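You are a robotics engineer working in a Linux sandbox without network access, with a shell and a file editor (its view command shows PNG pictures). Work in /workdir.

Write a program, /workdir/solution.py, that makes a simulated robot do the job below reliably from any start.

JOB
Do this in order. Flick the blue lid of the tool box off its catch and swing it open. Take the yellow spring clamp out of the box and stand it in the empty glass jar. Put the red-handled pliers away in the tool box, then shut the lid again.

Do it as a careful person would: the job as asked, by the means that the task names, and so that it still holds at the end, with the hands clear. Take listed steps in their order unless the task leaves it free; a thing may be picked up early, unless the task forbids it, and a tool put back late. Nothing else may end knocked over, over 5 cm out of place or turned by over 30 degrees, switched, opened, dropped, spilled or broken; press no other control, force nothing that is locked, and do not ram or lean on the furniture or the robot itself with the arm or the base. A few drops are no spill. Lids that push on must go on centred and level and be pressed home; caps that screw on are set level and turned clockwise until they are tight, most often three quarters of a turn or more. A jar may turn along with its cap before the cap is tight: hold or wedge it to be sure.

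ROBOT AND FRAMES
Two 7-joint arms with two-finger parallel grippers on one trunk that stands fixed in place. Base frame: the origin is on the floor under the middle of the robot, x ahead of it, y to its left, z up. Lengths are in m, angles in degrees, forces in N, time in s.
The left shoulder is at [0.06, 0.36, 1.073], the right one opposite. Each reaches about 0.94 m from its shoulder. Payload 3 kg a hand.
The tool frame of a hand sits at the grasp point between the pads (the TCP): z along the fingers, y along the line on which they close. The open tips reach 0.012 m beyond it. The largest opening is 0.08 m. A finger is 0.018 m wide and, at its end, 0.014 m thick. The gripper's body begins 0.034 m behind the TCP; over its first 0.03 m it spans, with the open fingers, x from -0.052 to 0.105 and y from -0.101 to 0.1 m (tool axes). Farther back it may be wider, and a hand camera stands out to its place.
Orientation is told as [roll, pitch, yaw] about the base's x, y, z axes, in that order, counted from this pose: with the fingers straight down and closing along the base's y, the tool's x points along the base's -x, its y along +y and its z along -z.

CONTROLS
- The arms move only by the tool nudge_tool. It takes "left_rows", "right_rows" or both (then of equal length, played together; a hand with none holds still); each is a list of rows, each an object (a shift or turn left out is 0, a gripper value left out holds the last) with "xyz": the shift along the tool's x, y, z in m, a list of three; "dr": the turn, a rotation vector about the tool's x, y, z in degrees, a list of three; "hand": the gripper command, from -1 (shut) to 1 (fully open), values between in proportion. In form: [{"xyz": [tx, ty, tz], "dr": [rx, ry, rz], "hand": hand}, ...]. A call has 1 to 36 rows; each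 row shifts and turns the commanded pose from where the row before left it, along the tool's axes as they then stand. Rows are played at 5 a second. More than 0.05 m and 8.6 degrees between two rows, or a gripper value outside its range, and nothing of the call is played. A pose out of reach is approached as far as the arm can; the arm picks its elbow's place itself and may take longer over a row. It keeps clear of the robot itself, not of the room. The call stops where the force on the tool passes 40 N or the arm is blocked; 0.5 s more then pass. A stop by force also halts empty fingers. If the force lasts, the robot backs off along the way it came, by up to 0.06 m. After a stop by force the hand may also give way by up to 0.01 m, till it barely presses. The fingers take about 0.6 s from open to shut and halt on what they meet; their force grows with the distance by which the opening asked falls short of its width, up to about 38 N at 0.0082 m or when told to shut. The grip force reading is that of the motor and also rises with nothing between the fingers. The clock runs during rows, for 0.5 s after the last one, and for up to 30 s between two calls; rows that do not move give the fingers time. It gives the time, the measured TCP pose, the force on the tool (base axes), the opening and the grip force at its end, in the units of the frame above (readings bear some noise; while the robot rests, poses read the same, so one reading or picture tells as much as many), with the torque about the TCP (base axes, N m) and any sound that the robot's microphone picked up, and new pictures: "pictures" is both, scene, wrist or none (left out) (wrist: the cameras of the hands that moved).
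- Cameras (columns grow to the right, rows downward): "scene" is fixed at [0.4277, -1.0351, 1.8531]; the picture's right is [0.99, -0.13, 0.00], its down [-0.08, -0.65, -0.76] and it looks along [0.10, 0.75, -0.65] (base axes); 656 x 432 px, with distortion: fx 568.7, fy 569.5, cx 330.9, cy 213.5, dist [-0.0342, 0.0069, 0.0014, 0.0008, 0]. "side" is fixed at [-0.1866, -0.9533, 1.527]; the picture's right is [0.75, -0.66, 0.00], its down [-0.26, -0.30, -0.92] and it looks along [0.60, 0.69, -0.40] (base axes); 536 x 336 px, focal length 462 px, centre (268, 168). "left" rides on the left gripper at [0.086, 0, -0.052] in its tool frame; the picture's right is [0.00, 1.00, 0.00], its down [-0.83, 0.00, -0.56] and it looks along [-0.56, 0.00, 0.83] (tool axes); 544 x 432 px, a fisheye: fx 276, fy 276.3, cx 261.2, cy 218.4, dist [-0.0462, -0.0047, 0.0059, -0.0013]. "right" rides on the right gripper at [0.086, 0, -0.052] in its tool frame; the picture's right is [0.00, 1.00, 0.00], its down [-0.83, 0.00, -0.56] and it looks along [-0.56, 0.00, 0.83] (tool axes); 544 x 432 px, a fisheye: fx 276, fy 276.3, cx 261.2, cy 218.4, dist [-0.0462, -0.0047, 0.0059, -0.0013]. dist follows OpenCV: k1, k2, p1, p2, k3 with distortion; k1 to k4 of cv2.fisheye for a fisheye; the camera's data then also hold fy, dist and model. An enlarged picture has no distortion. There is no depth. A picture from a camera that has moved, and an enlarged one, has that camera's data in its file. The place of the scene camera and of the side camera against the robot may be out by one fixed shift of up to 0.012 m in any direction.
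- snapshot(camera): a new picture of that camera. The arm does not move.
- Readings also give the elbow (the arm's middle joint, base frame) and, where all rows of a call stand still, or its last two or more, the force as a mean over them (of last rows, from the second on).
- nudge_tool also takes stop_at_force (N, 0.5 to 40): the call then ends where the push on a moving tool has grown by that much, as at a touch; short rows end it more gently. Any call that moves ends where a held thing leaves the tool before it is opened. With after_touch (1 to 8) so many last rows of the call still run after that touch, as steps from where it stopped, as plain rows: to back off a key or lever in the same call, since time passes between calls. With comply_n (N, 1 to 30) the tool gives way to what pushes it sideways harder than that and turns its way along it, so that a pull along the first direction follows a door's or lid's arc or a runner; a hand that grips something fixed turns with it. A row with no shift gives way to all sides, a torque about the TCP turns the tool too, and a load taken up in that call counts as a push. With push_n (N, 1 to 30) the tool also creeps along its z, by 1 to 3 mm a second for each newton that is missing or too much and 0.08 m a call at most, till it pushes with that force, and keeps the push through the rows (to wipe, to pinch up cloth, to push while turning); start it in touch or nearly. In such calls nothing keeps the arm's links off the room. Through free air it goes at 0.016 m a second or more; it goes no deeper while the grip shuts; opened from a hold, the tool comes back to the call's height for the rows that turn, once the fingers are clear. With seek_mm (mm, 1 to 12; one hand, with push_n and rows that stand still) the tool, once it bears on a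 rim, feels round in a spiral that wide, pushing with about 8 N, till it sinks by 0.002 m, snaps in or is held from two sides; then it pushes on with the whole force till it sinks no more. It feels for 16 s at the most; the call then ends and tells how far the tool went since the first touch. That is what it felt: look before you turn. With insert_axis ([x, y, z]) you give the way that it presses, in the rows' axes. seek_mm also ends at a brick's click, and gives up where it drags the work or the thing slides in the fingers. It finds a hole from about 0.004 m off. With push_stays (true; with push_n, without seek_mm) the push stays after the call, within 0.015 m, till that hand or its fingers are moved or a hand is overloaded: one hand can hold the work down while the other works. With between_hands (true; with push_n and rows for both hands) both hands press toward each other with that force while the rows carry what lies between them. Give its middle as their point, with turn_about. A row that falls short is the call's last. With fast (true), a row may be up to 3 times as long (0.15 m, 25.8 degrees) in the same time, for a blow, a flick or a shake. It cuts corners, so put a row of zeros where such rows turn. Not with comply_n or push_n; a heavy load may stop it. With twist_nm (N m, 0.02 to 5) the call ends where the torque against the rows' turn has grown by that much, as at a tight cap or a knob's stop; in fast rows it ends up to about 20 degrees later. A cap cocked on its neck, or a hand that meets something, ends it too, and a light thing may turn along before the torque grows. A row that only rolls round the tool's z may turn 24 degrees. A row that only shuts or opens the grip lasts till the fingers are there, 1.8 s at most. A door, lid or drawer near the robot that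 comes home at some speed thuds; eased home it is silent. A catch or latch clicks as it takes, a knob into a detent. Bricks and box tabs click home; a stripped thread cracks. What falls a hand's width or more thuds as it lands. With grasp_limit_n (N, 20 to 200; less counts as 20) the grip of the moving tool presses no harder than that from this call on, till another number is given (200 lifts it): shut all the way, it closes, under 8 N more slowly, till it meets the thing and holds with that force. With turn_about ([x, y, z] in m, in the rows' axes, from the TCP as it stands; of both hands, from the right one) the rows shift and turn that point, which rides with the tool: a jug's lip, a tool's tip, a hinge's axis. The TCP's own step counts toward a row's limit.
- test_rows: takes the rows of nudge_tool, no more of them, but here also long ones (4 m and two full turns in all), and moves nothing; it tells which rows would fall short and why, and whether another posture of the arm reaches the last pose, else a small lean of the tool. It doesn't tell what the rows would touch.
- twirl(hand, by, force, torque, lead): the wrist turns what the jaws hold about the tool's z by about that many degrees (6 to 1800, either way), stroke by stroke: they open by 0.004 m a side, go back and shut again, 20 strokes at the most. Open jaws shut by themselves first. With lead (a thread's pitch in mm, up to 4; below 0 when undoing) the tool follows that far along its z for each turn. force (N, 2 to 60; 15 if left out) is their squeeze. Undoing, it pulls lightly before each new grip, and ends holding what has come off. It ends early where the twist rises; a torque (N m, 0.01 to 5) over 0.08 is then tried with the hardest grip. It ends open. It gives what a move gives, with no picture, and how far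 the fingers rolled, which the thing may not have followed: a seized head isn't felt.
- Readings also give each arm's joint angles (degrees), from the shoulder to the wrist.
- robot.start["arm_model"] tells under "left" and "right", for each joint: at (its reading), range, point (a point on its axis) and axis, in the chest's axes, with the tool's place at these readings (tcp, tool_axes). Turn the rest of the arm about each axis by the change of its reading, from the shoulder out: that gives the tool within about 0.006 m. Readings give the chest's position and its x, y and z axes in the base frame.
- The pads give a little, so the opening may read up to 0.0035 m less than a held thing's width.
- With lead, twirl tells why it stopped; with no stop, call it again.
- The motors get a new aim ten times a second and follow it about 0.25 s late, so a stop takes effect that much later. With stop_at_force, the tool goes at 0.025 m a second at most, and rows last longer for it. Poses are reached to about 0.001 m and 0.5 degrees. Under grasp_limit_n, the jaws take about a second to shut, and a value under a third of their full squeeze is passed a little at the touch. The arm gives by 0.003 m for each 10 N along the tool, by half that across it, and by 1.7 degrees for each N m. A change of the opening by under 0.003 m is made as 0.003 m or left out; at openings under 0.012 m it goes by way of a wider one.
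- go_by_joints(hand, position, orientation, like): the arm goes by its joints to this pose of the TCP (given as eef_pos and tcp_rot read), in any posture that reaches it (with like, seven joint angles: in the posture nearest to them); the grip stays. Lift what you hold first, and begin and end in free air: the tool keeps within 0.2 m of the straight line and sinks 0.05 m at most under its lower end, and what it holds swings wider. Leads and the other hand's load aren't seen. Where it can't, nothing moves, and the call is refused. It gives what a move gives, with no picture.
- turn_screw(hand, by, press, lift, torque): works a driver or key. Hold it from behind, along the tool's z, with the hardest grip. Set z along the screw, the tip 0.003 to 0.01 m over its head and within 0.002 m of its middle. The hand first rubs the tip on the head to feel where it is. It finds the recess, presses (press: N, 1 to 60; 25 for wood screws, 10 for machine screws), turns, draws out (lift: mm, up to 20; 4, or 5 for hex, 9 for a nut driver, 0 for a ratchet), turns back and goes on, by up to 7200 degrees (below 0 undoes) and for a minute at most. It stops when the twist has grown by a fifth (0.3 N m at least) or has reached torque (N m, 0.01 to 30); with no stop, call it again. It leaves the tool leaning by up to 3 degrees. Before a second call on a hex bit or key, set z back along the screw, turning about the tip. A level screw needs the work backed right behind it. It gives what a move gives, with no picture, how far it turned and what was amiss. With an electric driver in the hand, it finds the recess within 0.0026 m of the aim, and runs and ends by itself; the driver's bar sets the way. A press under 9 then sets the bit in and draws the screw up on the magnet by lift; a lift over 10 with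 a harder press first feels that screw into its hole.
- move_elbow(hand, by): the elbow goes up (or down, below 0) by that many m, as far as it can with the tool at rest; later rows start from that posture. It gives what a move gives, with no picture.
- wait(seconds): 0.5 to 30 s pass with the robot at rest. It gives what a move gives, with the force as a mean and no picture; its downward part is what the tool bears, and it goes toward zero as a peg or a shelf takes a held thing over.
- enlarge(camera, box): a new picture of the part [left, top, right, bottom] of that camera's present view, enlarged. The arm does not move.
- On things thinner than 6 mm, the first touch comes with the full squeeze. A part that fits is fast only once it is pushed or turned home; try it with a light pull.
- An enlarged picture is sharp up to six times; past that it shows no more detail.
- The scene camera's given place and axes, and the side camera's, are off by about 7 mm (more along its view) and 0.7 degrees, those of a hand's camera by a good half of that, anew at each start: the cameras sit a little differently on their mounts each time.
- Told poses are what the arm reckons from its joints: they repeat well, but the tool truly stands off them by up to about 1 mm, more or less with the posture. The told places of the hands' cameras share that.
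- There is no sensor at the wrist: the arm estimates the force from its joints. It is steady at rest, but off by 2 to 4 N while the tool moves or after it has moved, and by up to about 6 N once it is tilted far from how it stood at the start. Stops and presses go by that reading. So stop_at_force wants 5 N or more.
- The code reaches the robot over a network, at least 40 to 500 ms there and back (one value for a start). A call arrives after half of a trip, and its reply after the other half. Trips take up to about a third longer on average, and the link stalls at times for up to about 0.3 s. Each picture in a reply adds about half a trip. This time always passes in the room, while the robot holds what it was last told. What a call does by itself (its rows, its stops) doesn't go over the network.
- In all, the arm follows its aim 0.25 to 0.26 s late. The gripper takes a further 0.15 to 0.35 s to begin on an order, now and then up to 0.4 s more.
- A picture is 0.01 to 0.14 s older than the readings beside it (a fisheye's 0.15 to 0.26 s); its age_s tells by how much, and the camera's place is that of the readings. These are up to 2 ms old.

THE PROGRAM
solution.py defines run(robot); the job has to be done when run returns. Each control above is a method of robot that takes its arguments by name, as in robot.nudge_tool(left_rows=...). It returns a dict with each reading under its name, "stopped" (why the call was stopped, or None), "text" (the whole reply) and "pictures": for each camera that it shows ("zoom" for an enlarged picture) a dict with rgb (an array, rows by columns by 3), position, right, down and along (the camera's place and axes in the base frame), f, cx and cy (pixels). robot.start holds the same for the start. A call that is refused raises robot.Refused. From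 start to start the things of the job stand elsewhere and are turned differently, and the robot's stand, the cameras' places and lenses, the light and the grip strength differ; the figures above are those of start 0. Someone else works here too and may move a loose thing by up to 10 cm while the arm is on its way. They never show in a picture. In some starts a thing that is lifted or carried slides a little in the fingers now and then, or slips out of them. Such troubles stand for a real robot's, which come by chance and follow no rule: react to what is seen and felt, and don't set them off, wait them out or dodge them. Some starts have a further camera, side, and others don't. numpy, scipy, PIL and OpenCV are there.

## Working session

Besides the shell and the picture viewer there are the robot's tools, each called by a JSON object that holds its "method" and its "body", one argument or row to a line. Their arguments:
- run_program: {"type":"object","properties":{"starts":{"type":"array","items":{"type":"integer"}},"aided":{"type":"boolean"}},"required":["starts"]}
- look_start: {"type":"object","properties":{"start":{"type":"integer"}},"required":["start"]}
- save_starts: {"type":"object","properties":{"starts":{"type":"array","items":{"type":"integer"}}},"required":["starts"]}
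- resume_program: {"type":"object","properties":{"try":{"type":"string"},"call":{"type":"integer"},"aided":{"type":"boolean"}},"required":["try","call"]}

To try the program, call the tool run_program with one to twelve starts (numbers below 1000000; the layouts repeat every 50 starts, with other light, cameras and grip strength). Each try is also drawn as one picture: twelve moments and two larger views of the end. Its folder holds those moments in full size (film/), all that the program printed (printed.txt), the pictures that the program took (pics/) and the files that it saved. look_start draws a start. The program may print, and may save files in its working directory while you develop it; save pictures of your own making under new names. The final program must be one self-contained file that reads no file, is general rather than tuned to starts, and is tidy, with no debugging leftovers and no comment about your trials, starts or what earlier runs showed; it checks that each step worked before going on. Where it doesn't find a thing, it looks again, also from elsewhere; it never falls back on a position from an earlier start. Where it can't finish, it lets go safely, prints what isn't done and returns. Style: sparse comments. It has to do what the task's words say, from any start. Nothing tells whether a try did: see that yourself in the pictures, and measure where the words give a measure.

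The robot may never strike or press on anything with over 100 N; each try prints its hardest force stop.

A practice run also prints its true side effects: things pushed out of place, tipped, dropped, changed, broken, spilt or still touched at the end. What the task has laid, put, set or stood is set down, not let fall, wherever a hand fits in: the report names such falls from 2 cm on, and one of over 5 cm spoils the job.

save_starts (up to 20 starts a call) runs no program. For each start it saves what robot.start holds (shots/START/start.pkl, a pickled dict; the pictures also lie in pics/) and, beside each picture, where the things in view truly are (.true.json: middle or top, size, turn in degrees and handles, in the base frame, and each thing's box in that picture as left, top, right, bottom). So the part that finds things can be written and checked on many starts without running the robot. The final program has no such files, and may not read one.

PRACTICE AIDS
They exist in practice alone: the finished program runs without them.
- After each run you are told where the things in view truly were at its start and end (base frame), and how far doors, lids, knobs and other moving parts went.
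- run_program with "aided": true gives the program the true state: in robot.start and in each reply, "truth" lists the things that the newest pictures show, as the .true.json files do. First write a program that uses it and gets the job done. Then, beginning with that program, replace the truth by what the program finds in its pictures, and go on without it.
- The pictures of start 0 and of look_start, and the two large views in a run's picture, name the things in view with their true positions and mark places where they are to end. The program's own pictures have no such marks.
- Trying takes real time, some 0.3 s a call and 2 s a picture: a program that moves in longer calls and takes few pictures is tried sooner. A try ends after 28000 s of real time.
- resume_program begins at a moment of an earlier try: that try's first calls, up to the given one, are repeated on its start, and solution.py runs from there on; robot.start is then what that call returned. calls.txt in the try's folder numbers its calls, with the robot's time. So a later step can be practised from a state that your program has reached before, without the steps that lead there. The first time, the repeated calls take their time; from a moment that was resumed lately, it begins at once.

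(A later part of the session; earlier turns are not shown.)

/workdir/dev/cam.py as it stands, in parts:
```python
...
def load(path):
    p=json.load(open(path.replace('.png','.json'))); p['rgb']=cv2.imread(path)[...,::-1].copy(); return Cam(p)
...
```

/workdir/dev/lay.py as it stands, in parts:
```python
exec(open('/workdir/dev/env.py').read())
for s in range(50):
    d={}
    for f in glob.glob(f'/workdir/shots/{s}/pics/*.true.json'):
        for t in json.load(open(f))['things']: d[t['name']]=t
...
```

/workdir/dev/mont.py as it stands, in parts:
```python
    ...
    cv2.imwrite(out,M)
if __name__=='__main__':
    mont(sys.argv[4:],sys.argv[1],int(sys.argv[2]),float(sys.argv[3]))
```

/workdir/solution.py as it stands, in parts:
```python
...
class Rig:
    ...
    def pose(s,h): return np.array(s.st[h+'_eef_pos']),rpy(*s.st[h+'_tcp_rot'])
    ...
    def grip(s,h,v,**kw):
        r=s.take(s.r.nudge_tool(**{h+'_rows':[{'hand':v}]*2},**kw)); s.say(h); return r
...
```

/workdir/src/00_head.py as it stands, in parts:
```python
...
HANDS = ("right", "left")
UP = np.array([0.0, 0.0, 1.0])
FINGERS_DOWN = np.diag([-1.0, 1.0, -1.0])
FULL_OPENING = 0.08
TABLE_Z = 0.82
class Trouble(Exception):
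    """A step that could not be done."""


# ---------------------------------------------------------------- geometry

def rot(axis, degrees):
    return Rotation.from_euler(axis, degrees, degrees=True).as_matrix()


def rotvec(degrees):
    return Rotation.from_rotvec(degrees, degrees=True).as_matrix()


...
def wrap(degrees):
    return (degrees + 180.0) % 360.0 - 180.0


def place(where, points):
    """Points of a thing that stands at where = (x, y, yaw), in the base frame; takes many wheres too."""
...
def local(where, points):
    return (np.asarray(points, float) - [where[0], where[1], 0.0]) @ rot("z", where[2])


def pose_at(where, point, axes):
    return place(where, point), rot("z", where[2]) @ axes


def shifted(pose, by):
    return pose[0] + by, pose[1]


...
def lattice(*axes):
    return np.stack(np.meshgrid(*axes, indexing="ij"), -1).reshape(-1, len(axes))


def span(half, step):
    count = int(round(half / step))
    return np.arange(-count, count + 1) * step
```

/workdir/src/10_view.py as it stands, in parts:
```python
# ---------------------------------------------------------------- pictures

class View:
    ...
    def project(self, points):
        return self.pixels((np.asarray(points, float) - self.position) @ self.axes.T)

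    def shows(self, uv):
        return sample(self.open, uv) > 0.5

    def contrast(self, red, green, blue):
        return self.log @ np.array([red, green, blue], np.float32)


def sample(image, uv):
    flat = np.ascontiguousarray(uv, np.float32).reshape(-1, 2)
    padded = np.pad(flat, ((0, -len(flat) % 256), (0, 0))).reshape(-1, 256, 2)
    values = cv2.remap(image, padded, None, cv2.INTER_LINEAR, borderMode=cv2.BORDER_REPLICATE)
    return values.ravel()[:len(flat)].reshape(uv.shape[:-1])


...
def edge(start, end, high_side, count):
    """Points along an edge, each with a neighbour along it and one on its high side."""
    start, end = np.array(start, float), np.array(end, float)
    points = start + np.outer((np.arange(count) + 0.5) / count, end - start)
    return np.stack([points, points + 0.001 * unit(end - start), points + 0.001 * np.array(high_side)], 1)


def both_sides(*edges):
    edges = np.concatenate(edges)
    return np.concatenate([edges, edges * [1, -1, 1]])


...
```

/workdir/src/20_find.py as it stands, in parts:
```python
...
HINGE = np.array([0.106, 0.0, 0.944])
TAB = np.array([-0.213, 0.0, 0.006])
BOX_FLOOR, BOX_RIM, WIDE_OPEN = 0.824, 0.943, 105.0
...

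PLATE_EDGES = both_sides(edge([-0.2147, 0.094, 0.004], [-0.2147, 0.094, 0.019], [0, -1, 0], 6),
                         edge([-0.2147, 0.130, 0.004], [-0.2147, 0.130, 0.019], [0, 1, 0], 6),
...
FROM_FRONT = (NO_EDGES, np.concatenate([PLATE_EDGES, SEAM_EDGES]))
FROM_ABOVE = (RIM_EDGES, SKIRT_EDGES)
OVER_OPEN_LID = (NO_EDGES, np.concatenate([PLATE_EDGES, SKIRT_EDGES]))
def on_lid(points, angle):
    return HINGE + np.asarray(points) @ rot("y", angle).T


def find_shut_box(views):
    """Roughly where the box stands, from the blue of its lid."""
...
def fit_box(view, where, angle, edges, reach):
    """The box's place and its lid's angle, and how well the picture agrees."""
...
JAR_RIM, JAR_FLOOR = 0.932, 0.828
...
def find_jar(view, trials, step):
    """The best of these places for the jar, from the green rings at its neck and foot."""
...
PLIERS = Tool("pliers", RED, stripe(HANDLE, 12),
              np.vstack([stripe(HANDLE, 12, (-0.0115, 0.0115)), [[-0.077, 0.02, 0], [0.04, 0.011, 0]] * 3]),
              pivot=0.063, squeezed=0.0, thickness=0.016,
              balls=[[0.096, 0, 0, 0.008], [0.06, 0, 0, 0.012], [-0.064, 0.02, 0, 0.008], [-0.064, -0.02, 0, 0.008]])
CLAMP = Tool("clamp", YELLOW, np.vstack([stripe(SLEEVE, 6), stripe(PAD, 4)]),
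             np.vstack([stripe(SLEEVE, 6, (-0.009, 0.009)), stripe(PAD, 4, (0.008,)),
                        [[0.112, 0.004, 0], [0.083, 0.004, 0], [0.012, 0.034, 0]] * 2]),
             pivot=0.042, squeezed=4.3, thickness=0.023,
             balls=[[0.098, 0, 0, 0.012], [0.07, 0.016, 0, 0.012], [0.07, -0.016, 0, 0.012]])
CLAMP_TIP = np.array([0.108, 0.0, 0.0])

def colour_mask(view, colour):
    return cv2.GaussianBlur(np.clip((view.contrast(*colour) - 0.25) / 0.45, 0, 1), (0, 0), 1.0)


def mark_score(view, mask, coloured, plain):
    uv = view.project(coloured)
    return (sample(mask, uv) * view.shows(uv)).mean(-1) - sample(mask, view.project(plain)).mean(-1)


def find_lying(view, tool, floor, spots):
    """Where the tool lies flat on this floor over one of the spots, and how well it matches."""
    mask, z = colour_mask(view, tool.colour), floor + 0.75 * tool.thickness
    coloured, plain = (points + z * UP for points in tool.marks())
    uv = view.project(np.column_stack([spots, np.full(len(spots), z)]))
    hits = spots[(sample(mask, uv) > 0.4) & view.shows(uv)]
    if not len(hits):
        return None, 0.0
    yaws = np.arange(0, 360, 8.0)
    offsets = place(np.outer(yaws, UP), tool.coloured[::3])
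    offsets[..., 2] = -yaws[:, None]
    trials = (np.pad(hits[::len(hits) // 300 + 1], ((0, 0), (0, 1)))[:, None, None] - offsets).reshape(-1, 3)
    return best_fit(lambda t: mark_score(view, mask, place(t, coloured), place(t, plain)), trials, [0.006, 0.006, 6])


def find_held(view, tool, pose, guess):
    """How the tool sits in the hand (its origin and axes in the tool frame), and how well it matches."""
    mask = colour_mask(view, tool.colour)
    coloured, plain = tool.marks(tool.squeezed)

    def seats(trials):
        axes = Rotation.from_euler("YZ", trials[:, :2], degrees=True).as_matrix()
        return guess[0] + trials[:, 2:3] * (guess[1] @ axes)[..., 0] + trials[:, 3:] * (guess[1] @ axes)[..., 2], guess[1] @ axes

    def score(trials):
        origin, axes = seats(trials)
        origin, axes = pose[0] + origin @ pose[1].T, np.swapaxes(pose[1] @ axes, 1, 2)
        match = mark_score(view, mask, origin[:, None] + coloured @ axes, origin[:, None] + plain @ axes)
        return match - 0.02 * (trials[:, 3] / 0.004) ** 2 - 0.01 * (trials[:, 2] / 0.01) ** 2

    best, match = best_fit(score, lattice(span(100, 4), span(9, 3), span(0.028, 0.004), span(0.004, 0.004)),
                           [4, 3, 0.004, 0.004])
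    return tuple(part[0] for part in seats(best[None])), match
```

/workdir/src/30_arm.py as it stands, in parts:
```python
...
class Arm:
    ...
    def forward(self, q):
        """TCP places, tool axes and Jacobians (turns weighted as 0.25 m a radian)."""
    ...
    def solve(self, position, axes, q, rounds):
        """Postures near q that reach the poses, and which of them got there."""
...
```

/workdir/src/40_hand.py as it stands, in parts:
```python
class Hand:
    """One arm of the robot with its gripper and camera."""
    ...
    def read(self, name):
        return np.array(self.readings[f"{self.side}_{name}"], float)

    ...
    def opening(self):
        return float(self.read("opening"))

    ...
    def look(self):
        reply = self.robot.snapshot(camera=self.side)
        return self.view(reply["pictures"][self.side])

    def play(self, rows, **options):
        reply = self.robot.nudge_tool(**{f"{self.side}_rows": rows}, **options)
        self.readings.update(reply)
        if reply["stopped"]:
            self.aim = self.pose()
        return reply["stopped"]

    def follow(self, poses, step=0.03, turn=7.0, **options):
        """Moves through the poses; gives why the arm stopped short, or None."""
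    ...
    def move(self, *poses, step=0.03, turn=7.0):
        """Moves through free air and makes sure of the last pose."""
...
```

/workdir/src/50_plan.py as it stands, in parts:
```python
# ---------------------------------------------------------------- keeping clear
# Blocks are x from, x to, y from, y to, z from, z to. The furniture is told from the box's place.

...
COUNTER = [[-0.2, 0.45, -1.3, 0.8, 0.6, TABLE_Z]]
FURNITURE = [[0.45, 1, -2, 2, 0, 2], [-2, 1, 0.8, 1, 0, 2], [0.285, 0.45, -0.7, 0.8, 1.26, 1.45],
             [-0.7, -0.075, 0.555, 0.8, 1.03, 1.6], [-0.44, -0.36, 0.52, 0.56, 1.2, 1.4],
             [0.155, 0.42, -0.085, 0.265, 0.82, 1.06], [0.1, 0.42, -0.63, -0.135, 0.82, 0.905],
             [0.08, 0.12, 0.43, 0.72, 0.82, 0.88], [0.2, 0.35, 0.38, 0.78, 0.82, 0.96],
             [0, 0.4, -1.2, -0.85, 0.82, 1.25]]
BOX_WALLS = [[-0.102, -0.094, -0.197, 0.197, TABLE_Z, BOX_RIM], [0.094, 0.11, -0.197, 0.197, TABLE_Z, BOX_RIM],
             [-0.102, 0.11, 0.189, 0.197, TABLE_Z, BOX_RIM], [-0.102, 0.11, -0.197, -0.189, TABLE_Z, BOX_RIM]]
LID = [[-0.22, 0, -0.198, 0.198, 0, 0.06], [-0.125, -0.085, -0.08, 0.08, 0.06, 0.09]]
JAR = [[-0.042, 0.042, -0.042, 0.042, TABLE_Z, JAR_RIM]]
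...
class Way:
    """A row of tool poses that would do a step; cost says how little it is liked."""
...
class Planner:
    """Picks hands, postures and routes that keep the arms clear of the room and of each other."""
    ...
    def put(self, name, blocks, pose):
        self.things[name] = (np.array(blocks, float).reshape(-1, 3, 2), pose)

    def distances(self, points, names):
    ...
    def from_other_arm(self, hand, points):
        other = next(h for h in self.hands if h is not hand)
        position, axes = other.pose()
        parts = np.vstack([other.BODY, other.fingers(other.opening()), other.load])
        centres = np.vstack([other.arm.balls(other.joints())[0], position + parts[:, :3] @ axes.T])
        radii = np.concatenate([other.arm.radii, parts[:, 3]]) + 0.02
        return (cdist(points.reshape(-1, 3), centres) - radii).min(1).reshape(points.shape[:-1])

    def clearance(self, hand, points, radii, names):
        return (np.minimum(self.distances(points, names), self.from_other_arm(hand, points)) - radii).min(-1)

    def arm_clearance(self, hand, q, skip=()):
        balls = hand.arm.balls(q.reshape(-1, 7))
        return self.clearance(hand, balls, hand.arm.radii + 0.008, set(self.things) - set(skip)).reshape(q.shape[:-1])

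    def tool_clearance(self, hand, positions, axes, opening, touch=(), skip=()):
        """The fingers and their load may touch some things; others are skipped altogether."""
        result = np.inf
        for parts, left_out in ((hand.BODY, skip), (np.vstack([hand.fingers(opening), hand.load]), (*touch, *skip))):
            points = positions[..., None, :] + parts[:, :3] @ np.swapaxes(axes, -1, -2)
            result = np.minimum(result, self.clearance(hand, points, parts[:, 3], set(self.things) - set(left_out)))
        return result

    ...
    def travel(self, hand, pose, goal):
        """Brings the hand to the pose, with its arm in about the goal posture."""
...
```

View /workdir/pics/m.png

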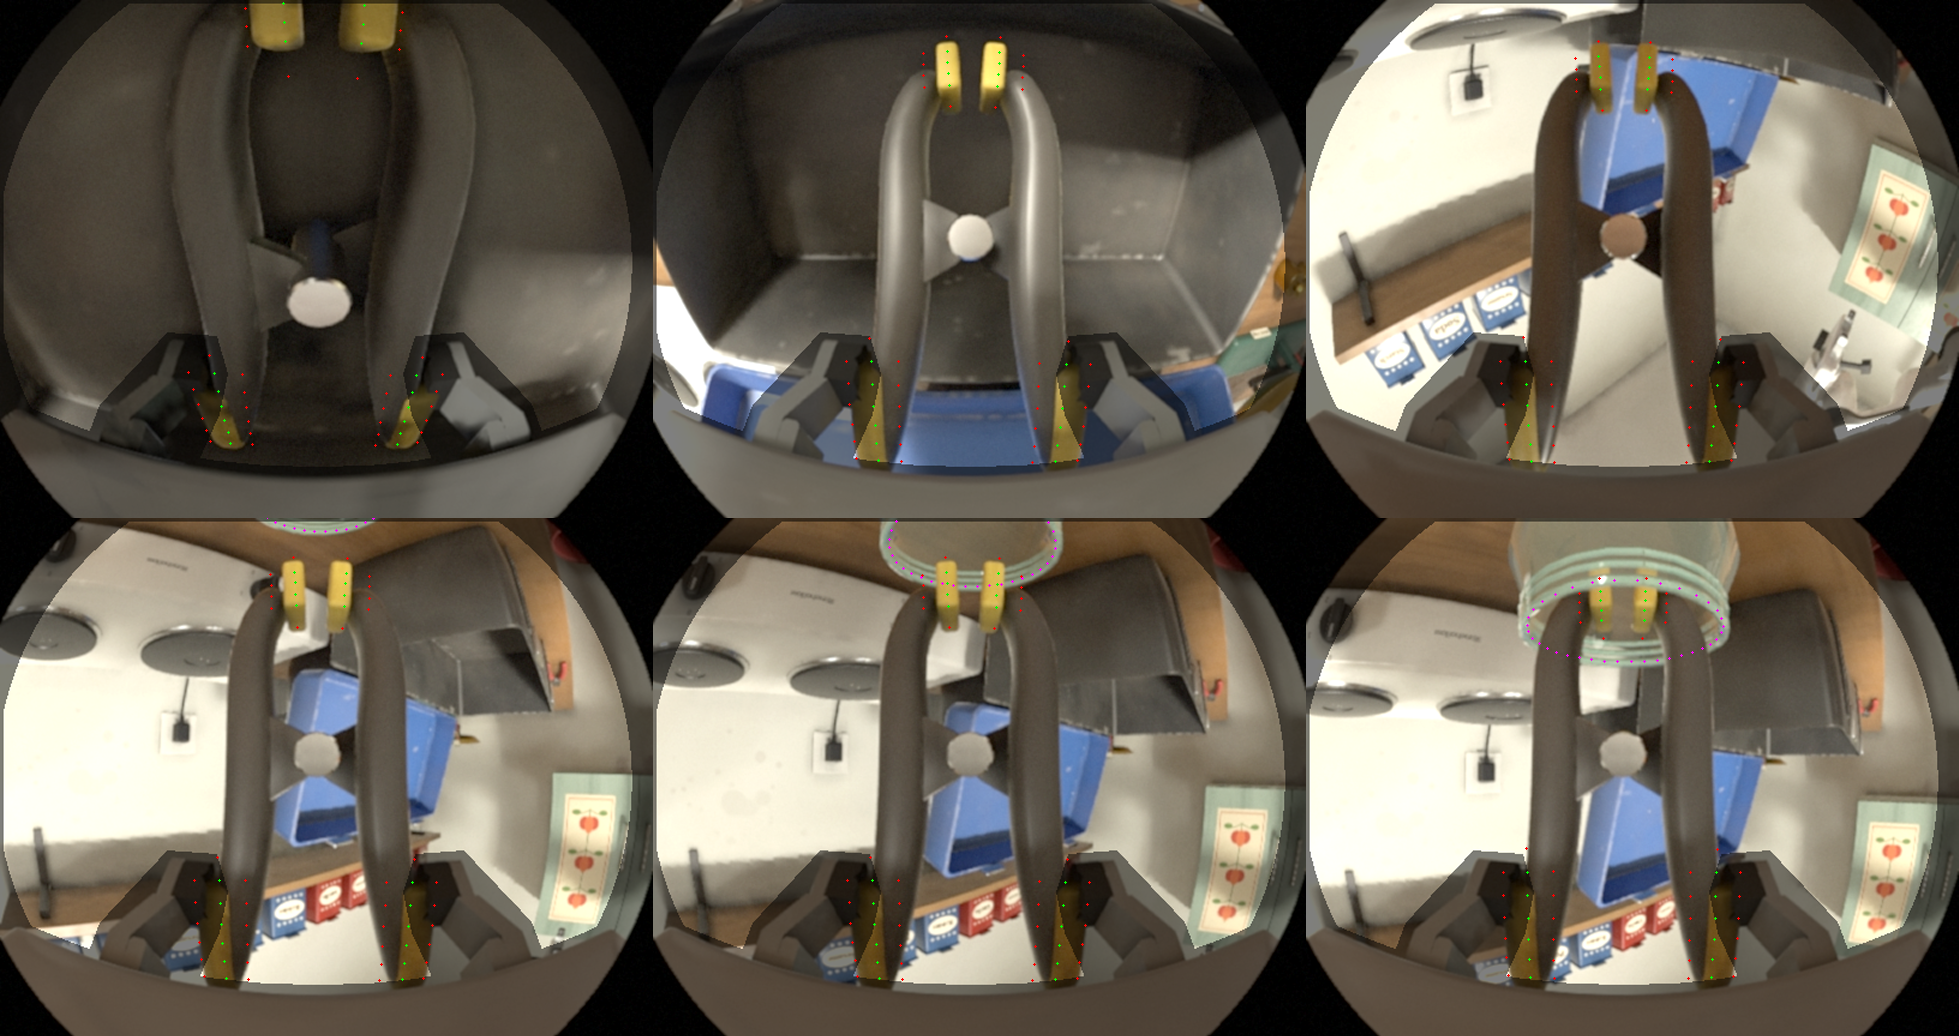

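```bash
cd /workdir && python - <<'E'
s=open('src/10_view.py').read()
s=s.replace("cv2.remap(image, padded, None, cv2.INTER_LINEAR, borderMode=cv2.BORDER_REPLICATE)","cv2.remap(image, padded, None, cv2.INTER_LINEAR)")
open('src/10_view.py','w').write(s)
s=open('src/20_find.py').read()
s=s.replace('''    uv = view.project(coloured)
    return (sample(mask, uv) * view.shows(uv)).mean(-1) - sample(mask, view.project(plain)).mean(-1)''','''    return sample(mask, view.project(coloured)).mean(-1) - sample(mask, view.project(plain)).mean(-1)''')
s=s.replace('''def colour_mask(view, colour):
    return cv2.GaussianBlur(np.clip((view.contrast(*colour) - 0.25) / 0.45, 0, 1), (0, 0), 1.0)''','''def colour_mask(view, colour, distance):
    blur = max(0.0012 * view.focal[0] / distance, 0.6)
    return cv2.GaussianBlur(np.clip((view.contrast(*colour) - 0.25) / 0.45, 0, 1), (0, 0), blur)''')
s=s.replace("    mask, z = colour_mask(view, tool.colour), floor + 0.75 * tool.thickness\n","    z = floor + 0.6 * tool.thickness\n    mask = colour_mask(view, tool.colour, view.position[2] - z)\n")
s=s.replace("    mask = colour_mask(view, tool.colour)\n","    mask = colour_mask(view, tool.colour, 0.11)\n")
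s=s.replace("PLATE_EDGES = both_sides(edge([-0.2147, 0.094, 0.004], [-0.2147, 0.094, 0.019]","PLATE_EDGES = both_sides(edge([-0.2147, 0.0925, 0.004], [-0.2147, 0.0925, 0.019]")
open('src/20_find.py','w').write(s)
s=open('src/50_plan.py').read()
s=s.replace('''        return (np.minimum(self.distances(points, names), self.from_other_arm(hand, points)) - radii).min(-1)

    def arm_clearance(self, hand, q, skip=()):
        balls = hand.arm.balls(q.reshape(-1, 7))
        return self.clearance(hand, balls, hand.arm.radii + 0.008, set(self.things) - set(skip)).reshape(q.shape[:-1])
''','''        nearest = self.distances(points, set(self.things) - set(skip))
        if "other arm" not in skip:
            nearest = np.minimum(nearest, self.from_other_arm(hand, points))
        return (nearest - radii).min(-1)

    def arm_clearance(self, hand, q, skip=()):
        balls = hand.arm.balls(q.reshape(-1, 7))
        return self.clearance(hand, balls, hand.arm.radii + 0.008, skip).reshape(q.shape[:-1])
''').replace("def clearance(self, hand, points, radii, names):","def clearance(self, hand, points, radii, skip):")
s=s.replace("self.clearance(hand, points, parts[:, 3], set(self.things) - set(left_out))","self.clearance(hand, points, parts[:, 3], left_out)")
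open('src/50_plan.py','w').write(s)
E
cat > src/60_job.py <<'E'
# ---------------------------------------------------------------- the job

FACING = np.array([[0.0, 0.0, 1.0], [0.0, -1.0, 0.0], [1.0, 0.0, 0.0]])
STANDING = np.array([[0.0, 0.0, 1.0], [0.0, 1.0, 0.0], [-1.0, 0.0, 0.0]])
FLIPPED = np.diag([1.0, -1.0, -1.0])
AJAR = 1.2
LID_ROOM = -0.014


def backed(pose, distance):
    return shifted(pose, -distance * pose[1][:, 2])


def hand_pose(thing, seat):
    """The hand's pose that brings a thing, seated so in it, to the pose given."""
    axes = thing[1] @ seat[1].T
    return thing[0] - axes @ seat[0], axes


def spots_on(where, xs, ys, step=0.004):
    return place(where, lattice(np.arange(*xs, step), np.arange(*ys, step), [0]))[:, :2]


class Job:
    def __init__(self, robot):
        self.robot = robot
        readings = dict(robot.start)
        self.hands = [Hand(robot, readings, side) for side in HANDS]
        self.planner = Planner(self.hands)
        self.parked = set()
        self.room = self.box = self.home = self.jar = None
        self.lid = 0.0

    # -- moving about

    def reach(self, ways, hand=None, **options):
        """Brings a hand to the start of the best of the ways, with the other arm out of the way."""
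        if hand is None:
            alone = {**options, "skip": (*options.get("skip", ()), "other arm")}
            hand = self.choose(ways, self.hands, **alone)[1]
        for other in self.hands:
            if other is not hand:
                self.park(other)
        way, _, posture = self.choose(ways, [hand], **options)
        self.parked.discard(hand)
        self.planner.travel(hand, way.poses[0], posture)
        return hand, way

    def choose(self, ways, hands, **options):
        chosen = self.planner.choose(ways, hands, **options)
        if chosen is None:
            raise OutOfReach("no arm can get there without touching something")
        return chosen

    def park(self, hand):
        if hand in self.parked:
            return
        side = 1 if hand.side == "left" else -1
        spots = lattice([0.3, 0.36, 0.42], side * np.array([0.2, 0.3, 0.4]), [1.17, 1.27])
        ways = [Way([(spot, rot("z", yaw) @ FINGERS_DOWN)], -8 * np.linalg.norm(spot[:2] - self.box[:2]))
                for spot in spots for yaw in (-45, 0, 45)]
        way, _, posture = self.choose(ways, [hand])
        self.planner.travel(hand, way.poses[0], posture)
        self.parked.add(hand)

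    # -- looking

    def note_box(self, where, lid):
        self.box, self.lid = np.array(where), lid
        self.planner.put("box", BOX_WALLS, pose_at(where, np.zeros(3), np.eye(3)))
        self.planner.put("lid", LID, pose_at(where, HINGE, rot("y", lid)))

    def note_room(self, where):
        self.room = np.array(where)
        for name, blocks in (("counter", COUNTER), ("furniture", FURNITURE)):
            self.planner.put(name, blocks, pose_at(where, np.zeros(3), np.eye(3)))

    def note_jar(self, spot):
        self.jar = spot
        self.planner.put("jar", JAR, pose_at([*spot, self.room[2]], np.zeros(3), np.eye(3)))

    def see_box(self, hand, edges, lid):
        view = hand.look()
        for reach in (0.028, 0.11):
            where, angle, agree = fit_box(view, self.box, lid, edges, reach)
            if agree > 0.55:
                self.note_box(where, angle)
                return view
        raise Trouble("the tool box is not where it was")

    def survey(self):
        views = [hand.view(self.robot.start["pictures"][hand.side]) for hand in self.hands]
        where, match = find_shut_box(views)
        if match < 0.3:
            raise Trouble("the tool box is not in sight")
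        self.note_room(where)
        self.note_box(where, 0.0)
        spot, match = find_jar(views[0], spots_on(self.room, (-0.16, 0.05), (-0.7, -0.23)), 0.004)
        if match > 0.05:
            self.note_jar(spot)

    # -- the lid

    def tab_pose(self, angle, lean, where=None):
        """The pose that pinches the tab by its ends with the lid at this angle."""
        axes = rot("y", lean * angle) @ FACING
        return pose_at(self.box if where is None else where, on_lid(TAB, angle) - axes @ [-0.0055, 0, 0.008], axes)

    def front_pose(self):
        return pose_at(self.box, [-0.19, 0, 0.965], FACING)

    def flick_poses(self):
        return [pose_at(self.box, [x, 0, z], FACING) for x, z in ((-0.13, 0.885), (-0.114, 0.885), (-0.112, 0.975))]

    def swing_poses(self, start, end, lean, low_place, high_place):
        """The tab's arc; the box is slid from one place to the other while the lid is low."""
        angles = np.linspace(start, end, int(abs(end - start) / 3) + 2)
        return [self.tab_pose(a, lean, low_place + (high_place - low_place) * np.clip((a - 3) / 9, 0, 1)) for a in angles]

    def roomy_place(self):
        """Where the box has to stand for its lid to open without meeting what is behind it."""
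        pull = min(0.0, LID_ROOM - local(self.room, [*self.box[:2], 0])[0])
        return np.append(place(self.box, [pull, 0, 0])[:2], self.box[2])

    def opening_ways(self):
        return [Way([self.front_pose(), *self.swing_poses(max(self.lid, 2.4), 104, lean, self.box, self.roomy_place())],
                    2 * abs(lean - 0.45), lean) for lean in (0.15, 0.3, 0.45, 0.6)]

    def flick(self, hand, stroke):
        before, under, above = self.flick_poses()
        self.reach([Way([self.front_pose(), before, under, above])], hand, opening=0, touch=("box", "lid"))
        hand.move(before, step=0.02)
        hand.move(under, step=0.005)
        rise = under[1].T @ (above[0] - under[0])
        count = int(np.ceil(np.linalg.norm(rise) / stroke - 0.01))
        hand.aim = above
        hand.play([{"xyz": (rise / count).tolist()}] * count, fast=True)
        hand.follow([shifted(above, -0.05 * UP)], step=0.004)
        hand.move(backed(shifted(above, -0.05 * UP), 0.03), self.front_pose())

    def pinch_tab(self, hand, pose):
        hand.grip(FULL_OPENING)
        hand.move(backed(pose, 0.03))
        hand.follow([pose], step=0.005)
        if not 0.066 < hand.grip(0.0) < 0.074:
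            raise Trouble("the fingers missed the lid's tab")

    def open_lid(self):
        hand, _ = self.reach([Way([self.front_pose(), *self.flick_poses(), *way.poses[1:]], way.cost)
                              for way in self.opening_ways()], opening=0, touch=("box",), skip=("lid",))
        hand.grip(0.0)
        self.see_box(hand, FROM_FRONT, 1.0)
        if self.home is None:
            self.note_room(self.box)
            self.home = self.box
        for stroke in (0.045, 0.09, 0.09):
            if self.lid > AJAR:
                break
            hand.move(self.front_pose())
            self.see_box(hand, FROM_FRONT, 0.0)
            self.flick(hand, stroke)
            self.see_box(hand, FROM_FRONT, 1.5)
        if self.lid < AJAR:
            raise Trouble("the lid stays on its catch")
        _, way = self.reach(self.opening_ways(), hand, opening=FULL_OPENING, touch=("box",), skip=("lid",))
        self.pinch_tab(hand, way.poses[1])
        stopped = hand.follow(way.poses[2:], step=0.02)
        if stopped:
            raise Trouble(f"swinging the lid, the arm {stopped}")
        self.note_box(self.roomy_place(), WIDE_OPEN)
        hand.grip(FULL_OPENING)
        hand.move(self.over_lid_pose(way.note))
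        self.see_box(hand, OVER_OPEN_LID, WIDE_OPEN)

    def over_lid_pose(self, lean):
        return shifted(self.tab_pose(WIDE_OPEN, lean), rot("z", self.box[2]) @ [-0.05, 0, 0.025])

    def closing_ways(self):
        back = self.box + np.append(np.clip(self.home[:2] - self.box[:2], -0.03, 0.03), 0)
        return [Way([self.over_lid_pose(lean), *self.swing_poses(WIDE_OPEN, 3, lean, back, self.box)],
                    2 * abs(lean - 0.45), (lean, back)) for lean in (0.15, 0.3, 0.45, 0.6)]

    def shut_lid(self):
        options = {"opening": FULL_OPENING, "touch": ("box",), "skip": ("lid",)}
        hand, _ = self.reach(self.closing_ways(), **options)
        hand.grip(FULL_OPENING)
        self.see_box(hand, OVER_OPEN_LID, WIDE_OPEN)
        _, way = self.reach(self.closing_ways(), hand, **options)
        self.pinch_tab(hand, way.poses[1])
        stopped = hand.follow(way.poses[2:], step=0.02)
        if stopped:
            raise Trouble(f"swinging the lid, the arm {stopped}")
        lean, back = way.note
        self.note_box(back, 3.0)
        for angle in (2, 1, 0, -1, -2):
            if hand.follow([self.tab_pose(angle, lean)], step=0.002):
                break
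        hand.follow([self.tab_pose(0, lean)], step=0.002)
        hand.grip(FULL_OPENING)
        hand.move(self.front_pose())
        hand.grip(0.0)
        self.see_box(hand, FROM_FRONT, 1.0)
        if self.lid > AJAR:
            raise Trouble("the lid has not latched")

    # -- taking things

    def over_box_ways(self):
        return [Way([pose_at(self.box, [-0.005, 0, z], rot("y", -lean) @ FINGERS_DOWN)], lean / 20 + 10 * abs(z - 1.06))
                for z in (1.04, 1.06, 1.09) for lean in (0, 15)]

    def grasp_ways(self, tool, where, floor, leans, sides):
        ways = []
        for side, lean in itertools.product(sides, leans):
            axes = rot("z", where[2]) @ rot("y", lean) @ rot("z", side) @ FLIPPED
            lowest = 0.012 * np.cos(np.radians(lean)) + 0.009 * abs(np.sin(np.radians(lean)))
            grasp = np.array([*where[:2], floor + max(lowest + 0.002, tool.thickness / 2 + 0.0045)]), axes
            seat = axes.T @ (np.array([*where[:2], floor + tool.thickness / 2]) - grasp[0]), axes.T @ rot("z", where[2])
            ways.append(Way([shifted(grasp, 0.15 * UP), shifted(grasp, 0.06 * UP), grasp], abs(lean) / 10, seat))
        return ways

    def see_tool(self, view, tool, floor, spots):
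        where, match = find_lying(view, tool, floor, spots)
        return where if match > 0.55 else None

    def hover(self, tool, where, floor, leans, sides, hand=None):
        """Comes down over the tool, following it if it has been moved; gives the hand and its way."""
        for _ in range(4):
            hand, way = self.reach(self.grasp_ways(tool, where, floor, leans, sides), hand, opening=FULL_OPENING)
            hand.grip(FULL_OPENING)
            for stage in (0, 1):
                hand.move(way.poses[stage])
                seen = self.see_tool(hand.look(), tool, floor, spots_on(where, (-0.2, 0.2), (-0.2, 0.2)))
                if seen is None:
                    hand.move(way.poses[0])
                    raise Trouble(f"the {tool.name} went out of sight")
                moved = np.linalg.norm(seen[:2] - where[:2]) > 0.012 or abs(wrap(seen[2] - where[2])) > 6
                way.poses = [pose_at(seen, local(where, p), rot("z", -where[2]) @ axes) for p, axes in way.poses]
                where = seen
                if moved:
                    break
            else:
                hand.move(way.poses[1])
                return hand, way
        raise Trouble(f"the {tool.name} would not stay put")

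    def see_held(self, hand, tool, seat):
        seat, match = find_held(hand.look(), tool, hand.pose(), seat)
        if match < 0.35:
            raise Trouble(f"the {tool.name} left the fingers")
        balls = np.array(tool.balls)
        hand.load = np.column_stack([seat[0] + balls[:, :3] @ seat[1].T, balls[:, 3]])
        return seat

    def let_go(self, hand, opening=FULL_OPENING):
        hand.grip(opening)
        hand.load = np.zeros((0, 4))

    # -- the clamp

    def take_clamp(self):
        hand, _ = self.reach(self.over_box_ways())
        view = self.see_box(hand, FROM_ABOVE, WIDE_OPEN)
        where = self.see_tool(view, CLAMP, BOX_FLOOR, spots_on(self.box, (-0.09, 0.09), (-0.19, 0.19)))
        if where is None:
            raise Trouble("the clamp is not in sight")
        hand, way = self.hover(CLAMP, where, BOX_FLOOR, (-10, 0, 10), (0,))
        grasp, seat = way.poses[2], way.note
        ahead = 0.007 * grasp[1] @ seat[1][:, 0]
        hand.move(shifted(grasp, ahead + 0.025 * UP), step=0.015)
        if hand.follow([shifted(grasp, ahead)], step=0.005, stop_at_force=12):
            raise Trouble("the fingers landed on the clamp")
        hand.follow([grasp], step=0.003)
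        hand.grip(0.068)
        hand.move(shifted(grasp, 0.04 * UP), step=0.01)
        hand.move(shifted(grasp, 0.25 * UP), step=0.02)
        return hand, self.see_held(hand, CLAMP, seat)

    def over_jar(self, seat, heading, tip_z):
        axes = rot("z", heading) @ STANDING @ FLIPPED
        return hand_pose((np.array([*self.jar, tip_z]) - axes @ CLAMP_TIP, axes), seat)

    def jar_ways(self, seat):
        ways = []
        for heading, side in itertools.product(self.room[2] + span(120, 15), (-1, 1)):
            watch = pose_at([*self.jar, heading], [-0.02, 0.075 * side, 1.1], rot("y", -25) @ FINGERS_DOWN)
            down = [self.over_jar(seat, heading, z) for z in (JAR_RIM + 0.02, JAR_FLOOR + 0.005)]
            ways.append(Way([watch, *down, shifted(down[1], rot("z", heading) @ [-0.05, 0, 0])], 0, heading))
        return ways

    def move_clamp(self):
        hand, seat = self.take_clamp()
        if self.jar is None:
            self.jar = place(self.room, [-0.07, -0.4, 0])[:2]
        for _ in range(5):
            _, way = self.reach(self.jar_ways(seat), hand, touch=("jar",), skip=("jar",))
            spot, match = find_jar(hand.look(), spots_on([*self.jar, 0], (-0.18, 0.18), (-0.18, 0.18)), 0.004)
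            if match < 0.05:
                raise Trouble("the jar is not in sight")
            moved = np.linalg.norm(spot - self.jar) > 0.02
            self.note_jar(spot)
            if not moved:
                break
        heading = way.note
        for _ in range(2):
            hand.move(self.over_jar(seat, heading, JAR_RIM + 0.02), step=0.02, turn=5)
            seat = self.see_held(hand, CLAMP, seat)
        hand.move(self.over_jar(seat, heading, JAR_RIM + 0.015))
        hand.follow([self.over_jar(seat, heading, JAR_RIM - 0.03)], step=0.005, stop_at_force=10)
        hand.look()
        hand.follow([self.over_jar(seat, heading, JAR_FLOOR)], step=0.005, stop_at_force=12)
        hand.look()
        self.let_go(hand)
        away = shifted(hand.aim, rot("z", heading) @ [-0.05, 0, 0])
        hand.move(away, step=0.01)
        hand.look()
        hand.move(shifted(away, 0.14 * UP))
        self.planner.put("clamp", [[-0.045, 0.045, -0.045, 0.045, JAR_RIM, 1.0]], self.planner.things["jar"][1])

    # -- the pliers

    def search_counter(self, tool, ys):
        for y in ys:
            ways = [Way([pose_at(self.room, [x, y, 1.12], rot("z", yaw) @ rot("y", -lean) @ FINGERS_DOWN)], abs(yaw) / 60 + lean / 30)
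                    for x in (-0.12, -0.06) for yaw in span(90, 45) for lean in (0, 20, 40)]
            hand, _ = self.reach(ways)
            where = self.see_tool(hand.look(), tool, TABLE_Z, spots_on(self.room, (-0.19, 0.15), (y - 0.35, y + 0.35)))
            if where is not None:
                return where
        raise Trouble(f"the {tool.name} is not in sight")

    def rake(self, where):
        """Draws the pliers away from the side of the box, where the hand doesn't fit."""
        away = 1 if local(where, [*self.box[:2], 0])[1] < 0 else -1
        ways = []
        for lean in (15, 20, 25, 30):
            axes = rot("x", -away * lean) @ rot("z", 90 * away) @ FLIPPED
            start, end = (pose_at(where, [0.032, away * y, TABLE_Z + 0.018], axes) for y in (-0.036, 0.05))
            ways.append(Way([shifted(start, 0.15 * UP), start, end, shifted(end, 0.15 * UP)]))
        hand, way = self.reach(ways, opening=0.04)
        hand.grip(0.04)
        hand.move(shifted(way.poses[1], 0.03 * UP))
        if not hand.follow([way.poses[1]], step=0.005, stop_at_force=10):
            hand.follow([way.poses[2]], step=0.008)
        hand.move(shifted(hand.aim, 0.15 * UP))

    def stowing_ways(self, seat):
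        ways = []
        for turn, quarter, x in itertools.product((-50, -42, -34, 34, 42, 50), (0, 180), span(0.028, 0.004)):
            lying = pose_at(self.box, [x, 0, BOX_FLOOR + PLIERS.thickness / 2], rot("z", turn + quarter))
            down = hand_pose(lying, seat)
            ways.append(Way([shifted(down, 0.2 * UP), down]))
        return ways

    def stow_pliers(self):
        for _ in range(3):
            where = self.search_counter(PLIERS, (0.36, 0.48, 0.26))
            try:
                hand, way = self.hover(PLIERS, where, TABLE_Z, (-10, 0, 10), (0, 180))
                break
            except OutOfReach:
                self.rake(where)
        grasp, seat = way.poses[2], way.note
        hand.move(shifted(grasp, 0.025 * UP), step=0.015)
        if hand.follow([grasp], step=0.005, stop_at_force=12):
            raise Trouble("the fingers landed on the pliers")
        if hand.grip(0.0) < 0.02:
            raise Trouble("the fingers missed the pliers")
        hand.move(shifted(grasp, 0.04 * UP), step=0.01)
        hand.move(shifted(grasp, 0.2 * UP), step=0.02)
        seat = self.see_held(hand, PLIERS, seat)
        self.reach(self.stowing_ways(seat), hand)
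        self.see_box(hand, FROM_ABOVE, WIDE_OPEN)
        seat = self.see_held(hand, PLIERS, seat)
        _, way = self.reach(self.stowing_ways(seat), hand)
        top, down = way.poses
        hand.move(shifted(down, 0.02 * UP), step=0.015)
        hand.follow([shifted(down, -0.003 * UP)], step=0.004, stop_at_force=8)
        self.let_go(hand, hand.opening() + 0.016)
        hand.move(shifted(down, 0.03 * UP), step=0.01)
        hand.move(top)
        hand.look()


def run(robot):
    job = Job(robot)
    job.survey()
    job.open_lid()
    job.move_clamp()
    job.stow_pliers()
    job.shut_lid()
    for hand in job.hands:
        job.park(hand)
E
python - <<'E'
s=open('/workdir/src/00_head.py').read()
s=s.replace('''    """A step that could not be done."""
''','''    """A step that could not be done."""


class OutOfReach(Trouble):
    """No arm can go the way asked."""
''')
open('/workdir/src/00_head.py','w').write(s)
E
cat > dev/hooks.py <<'E'


# ================= DEV HOOKS
import pickle, time, traceback
np.set_printoptions(precision=4, suppress=True, linewidth=220)
_log = []
_state = {"n": 0, "last": None, "robot": None}
_NAMES = ("tool box", "tool box lid", "preserving jar", "pliers", "spring clamp")
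def _truth(r):
    return {t["name"]: t for t in r.get("truth") or [] if t["name"] in _NAMES and "centre" in t}
def _brief(T):
    return "; ".join(f"{k}: {v['centre']} " + " ".join(f"{a}={v[a]}" for a in ("yaw", "tilt", "now", "foot_top_z") if a in v) for k, v in T.items())
class _Spy:
    def __init__(s, robot):
        s._r = robot; s.start = robot.start; s.Refused = robot.Refused; s.calls = 0
    def __getattr__(s, name):
        f = getattr(s._r, name)
        def g(**k):
            r = f(**k); s.calls += 1
            h = k.get("hand") or k.get("camera") or ("left" if "left_rows" in k else "right")
            _state["last"] = r
            if name in ("snapshot", "enlarge"):
                print(f"[{s.calls}] look {h}", _brief(_truth(r)))
            else:
                extra = [l for l in r["text"].split("\n") if not l.startswith(("left", "right", "chest", "clock"))]
                print(f"[{s.calls}] {name[:5]} {h} t={r['clock']}", r[h + "_eef_pos"], r[h + "_tcp_rot"], "F", r[h + "_ft_force"], "op", r[h + "_opening"], r[h + "_finger_force"], "q", [round(x) for x in r[h + "_joint angles"]], *extra)
            return r
        return g
def _wrap_finder(name):
    f = globals()[name]
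    def g(view, *a):
        out = f(view, *a)
        if not isinstance(view, list) and hasattr(view, "tag"):
            _log.append((name, view.tag, [x.name if isinstance(x, Tool) else x for x in a], out))
        print("   >", name, getattr(view, "tag", ""), [x.name for x in a if isinstance(x, Tool)], out if name != "find_held" else (out[0][0], Rotation.from_matrix(out[0][1] @ FLIPPED).as_euler("YZX", degrees=True), out[1]))
        return out
    globals()[name] = g
for _n in ("find_shut_box", "fit_box", "find_jar", "find_lying", "find_held"):
    _wrap_finder(_n)
_look = Hand.look
def _look2(self):
    v = _look(self); _state["n"] += 1; v.tag = _state["n"]
    r = _state["last"]; p = dict(r["pictures"][self.side]); p["rgb"] = cv2.imencode(".png", p["rgb"])[1]
    _log.append(("view", v.tag, dict(picture=p, mount=self.mount, pose=self.pose(), opening=self.opening(), truth=_truth(r), side=self.side)))
    return v
Hand.look = _look2
def _trace(cls, name):
    f = getattr(cls, name)
    def g(self, *a, **k):
        t = time.process_time()
        if cls is Job: print("==", name)
        out = f(self, *a, **k)
        if name == "choose": print("   plan", len(a[0]), [h.side for h in a[1]], None if out is None else (out[1].side, out[2].round(), out[0].note if not isinstance(out[0].note, tuple) else ""), round(time.process_time() - t, 1), "s")
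        return out
    setattr(cls, name, g)
_trace(Planner, "choose")
for _n in dir(Job):
    if _n in ("open_lid", "flick", "pinch_tab", "shut_lid", "take_clamp", "move_clamp", "stow_pliers", "rake", "hover", "search_counter", "recover", "stage", "press_home", "survey"):
        _trace(Job, _n)
_run = run
def run(robot):
    try:
        _run(_Spy(robot))
    except Exception:
        traceback.print_exc(); print(traceback.format_exc())
    finally:
        pickle.dump(_log, open("log.pkl", "wb"))
E
cat > dev/build.sh <<'E'
#!/bin/bash
cd /workdir
cat src/[0-8]*.py > solution.py
if [ "$1" != final ]; then cat dev/hooks.py >> solution.py; [ -n "$1" ] && cat "$1" >> solution.py; fi
python -c "import ast;ast.parse(open('solution.py').read())" && wc -l solution.py
E
chmod +x dev/build.sh; dev/build.sh
```

```text
1214 solution.py
```

```bash
cd /workdir && cat > dev/fake.py <<'E'
exec(open('/workdir/dev/env.py').read())
import traceback
def truth(s):
    d={}
    for f in glob.glob(f'/workdir/shots/{s}/pics/*.true.json'):
        for t in json.load(open(f))['things']: d[t['name']]=t
    return d
class Fake:
    class Refused(Exception): pass
    def __init__(s,n,verbose):
        s.start=start(n); T=truth(n); s.v=verbose
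        s.arm={h:Arm(s.start,h) for h in HANDS}; s.q={h:np.array(s.start[h+'_joint angles']) for h in HANDS}
        s.aim={h:(np.array(s.start[h+'_eef_pos']),rot('xyz',s.start[h+'_tcp_rot'])@FINGERS_DOWN) for h in HANDS}
        s.op={h:0.08 for h in HANDS}; s.calls=0; s.jcalls=0; s.rows=0
        ax=T['tool box lid']['axis']; yaw=np.degrees(np.arctan2(-ax[0],ax[1])); c=place([*T['tool box lid']['pivot'][:2],yaw],[-0.106,0,0])
        s.box=np.array([*c[:2],yaw]); s.lid=0; s.jar=np.array(T['preserving jar']['centre'][:2])
        p=T['pliers']; s.pl=np.array([*place([*p['centre'][:2],p['yaw']],[-0.016,0.007,0])[:2],p['yaw']]); s.step=''; s.trace=[]
    def reply(s):
        r={'stopped':None,'text':'','pictures':s.start['pictures']}
        for h in HANDS:
            p,R,_=s.arm[h].forward(s.q[h]); r[h+'_eef_pos']=p[0]; r[h+'_tcp_rot']=Rotation.from_matrix(R[0]@FINGERS_DOWN).as_euler('xyz',degrees=True)
            r[h+'_joint angles']=s.q[h]; r[h+'_opening']=s.op[h]; r[h+'_ft_force']=[0,0,0]; r[h+'_finger_force']=38
        return r
    def snapshot(s,camera): return s.reply()
    def nudge_tool(s,**k):
        h='left' if 'left_rows' in k else 'right'; s.calls+=1
        assert 1<=len(k[h+'_rows'])<=36
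        for row in k[h+'_rows']:
            p,R=s.aim[h]; d=np.array(row.get('xyz',[0,0,0.])); w=np.array(row.get('dr',[0,0,0.])); s.rows+=1
            m=3 if k.get('fast') else 1
            assert np.linalg.norm(d)<=0.05*m and np.linalg.norm(w)<=8.6*m
            s.aim[h]=(p+R@d,R@rotvec(w))
            q,ok=s.arm[h].solve(*s.aim[h],s.q[h],10); s.q[h]=q[0]; s.trace.append((h,q[0]))
            if not ok[0]: print('   SHORT',s.step,h,s.aim[h][0],q[0].round())
            if 'hand' in row:
                s.op[h]=(row['hand']+1)*0.04
                if s.op[h]<0.01:
                    l=local(s.box,s.aim[h][0])
                    if abs(l[1])<0.01 and (l[0]>-0.125) and l[2]>0.94: s.op[h]=0.07
                    elif l[2]<0.85: s.op[h]=0.05
        if k.get('fast'): s.lid=2.4
        return s.reply()
    def go_by_joints(s,hand,position,orientation,like):
        s.calls+=1; s.jcalls+=1
        s.aim[hand]=(np.array(position),rot('xyz',orientation)@FINGERS_DOWN)
        q,ok=s.arm[hand].solve(*s.aim[hand],np.array(like),20); assert ok[0]; s.q[hand]=q[0]; s.trace.append((hand,q[0]))
        return s.reply()
R=None
find_mount=lambda p,o:(np.zeros(6),1)
find_shut_box=lambda v:(R.box+[0.005,0.005,1],1)
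def fit_box(view,where,angle,edges,reach):
    if edges is OVER_OPEN_LID or edges is FROM_ABOVE: return where,105,1
    return R.box,(0 if R.step=='shut_lid' else R.lid),1
find_jar=lambda v,t,s:(R.jar,1)
def find_lying(view,tool,floor,spots):
    if tool is CLAMP: return np.array([*place(R.box,[0.016,0,0])[:2],R.box[2]+180]),1
    return R.pl,1
def find_held(view,tool,pose,guess):
    if tool is CLAMP: return (np.array([0,0,0.008]),rot('y',-DROOP)@FLIPPED),1
    return guess,1
DROOP=33
_rake=Job.rake
def rake(self,where,*a):
    _rake(self,where,*a); away=1 if local(where,[*self.box[:2],0])[1]<0 else -1
    R.pl=np.array([*place(where,[0,away*0.08,0])[:2],where[2]]); R.notes.append('rake')
Job.rake=rake
if hasattr(Job,'stage'):
    _stage=Job.stage
    def stage(self,*a):
        _stage(self,*a); R.pl=np.array([*R.lastdrop[:2],R.pl[2]]); R.notes.append('stage')
    Job.stage=stage
_lg=Job.let_go
def lg(self,hand,*a):
    R.lastdrop=hand.aim[0]; _lg(self,hand,*a)
Job.let_go=lg
_ch=Planner.choose
def ch(self,ways,hands,*a,**k):
    out=_ch(self,ways,hands,*a,**k)
    if R.v: print('  plan',R.step,len(ways),[h.side for h in hands],None if out is None else (out[1].side,out[2].round(),out[0].note if not isinstance(out[0].note,tuple) else '',out[0].poses[-1][0]))
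    if out and len(hands)==2: R.notes.append(out[1].side[0])
    return out
Planner.choose=ch
def go(n,verbose=False):
    global R
    R=Fake(n,verbose); R.notes=[]; t=time.time()
    try:
        job=Job(R)
        for name in ('survey','open_lid','move_clamp','stow_pliers','shut_lid'):
            R.step=name; j=R.jcalls; getattr(job,name)(); R.notes.append(f'{name[:5]}:{R.jcalls-j}')
        for h in job.hands: job.park(h)
        res='ok'
    except Trouble as e:
        res=f'FAIL {R.step} {e}'
        if verbose: traceback.print_exc()
    print(n,res,'calls',R.calls,'rows',R.rows,' '.join(R.notes),round(time.time()-t),'s',flush=True)
if __name__=='__main__':
    a=[int(x) for x in sys.argv[1:] if x!='v']
    for n in a: go(n,'v' in sys.argv)
E
OMP_NUM_THREADS=1 python dev/fake.py 0 v
```

```text
  plan open_lid 4 ['right', 'left'] ('left', array([  34.,   16.,   22.,  140., -124.,   81.,  -24.]), None, array([0.8329, 0.0076, 1.1588]))
  plan open_lid 54 ['right'] ('right', array([  2., -54.,  -6., 133.,  -5., 101.,  -2.]), None, array([ 0.3 , -0.4 ,  1.27]))
  plan open_lid 4 ['left'] ('left', array([  34.,   16.,   22.,  140., -124.,   81.,  -24.]), None, array([0.8329, 0.0076, 1.1588]))
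  plan open_lid 1 ['left'] ('left', array([  34.,   15.,   22.,  141., -124.,   80.,  -24.]), None, array([0.568, 0.   , 0.975]))
  plan open_lid 4 ['left'] ('left', array([  34.,   15.,   22.,  141., -124.,   80.,  -24.]), 0.45, array([0.8279, 0.    , 1.1588]))
  plan move_clamp 6 ['right', 'left'] ('right', array([ 16.,  30.,  19.,  80., -10.,  72.,  36.]), None, array([0.661, 0.   , 1.06 ]))
  plan move_clamp 54 ['left'] ('left', array([ -1., -54.,   8., 133.,   6., 101., -40.]), None, array([0.3 , 0.3 , 1.27]))
  plan move_clamp 6 ['right'] ('right', array([ 16.,  30.,  19.,  80., -10.,  72.,  36.]), None, array([0.661, 0.   , 1.06 ]))
  plan move_clamp 3 ['right', 'left'] ('right', array([ 17.,  39.,  18.,  76., -12.,  67.,  35.]), '', array([0.696, 0.   , 0.84 ]))
  plan move_clamp 3 ['right'] ('right', array([ 17.,  39.,  18.,  76., -12.,  67.,  35.]), '', array([0.696, 0.   , 0.84 ]))
  plan move_clamp 34 ['right'] ('right', array([ -3., -20.,   6., 142.,  22.,  37., -43.]), np.float64(30.0), array([ 0.5609, -0.4014,  0.9454]))
  plan stow_pliers 30 ['right', 'left'] ('left', array([-18., -11.,  17., 123.,   3.,  67.,  -3.]), None, array([0.56, 0.36, 1.12]))
  plan stow_pliers 54 ['right'] ('right', array([-13., -54.,   2., 133.,   2., 101., -57.]), None, array([ 0.3 , -0.4 ,  1.27]))
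  plan stow_pliers 30 ['left'] ('left', array([-18., -11.,  17., 123.,   3.,  67.,  -3.]), None, array([0.56, 0.36, 1.12]))
  plan stow_pliers 6 ['right', 'left'] ('left', array([-11.,  -3.,  14., 136.,   1.,  47., -91.]), '', array([0.5519, 0.3305, 0.834 ]))
  plan stow_pliers 6 ['left'] ('left', array([-11.,  -3.,  14., 136.,   1.,  47., -91.]), '', array([0.5519, 0.3305, 0.834 ]))
  plan stow_pliers 180 ['left'] ('left', array([ 10.,  32.,  27.,  82., -15.,  70., -99.]), None, array([0.662, 0.   , 0.838]))
  plan stow_pliers 180 ['left'] ('left', array([ 10.,  32.,  27.,  82., -15.,  70., -99.]), None, array([0.662, 0.   , 0.838]))
  plan shut_lid 4 ['right', 'left'] ('left', array([  12.,   30.,   23.,   76.,  -45.,   45., -127.]), '', array([0.5657, 0.    , 0.9668]))
  plan shut_lid 4 ['left'] ('left', array([  12.,   30.,   23.,   76.,  -45.,   45., -127.]), '', array([0.5657, 0.    , 0.9668]))
  plan shut_lid 4 ['left'] ('left', array([  12.,   30.,   23.,   76.,  -45.,   45., -127.]), '', array([0.5657, 0.    , 0.9668]))
  plan shut_lid 54 ['left'] ('left', array([ 23., -59.,  -6., 151.,  -5.,  88.,  20.]), None, array([0.3 , 0.3 , 1.17]))
0 ok calls 80 rows 442 surve:0 l open_:0 r r move_:0 l l stow_:0 l shut_:0 13 s
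```

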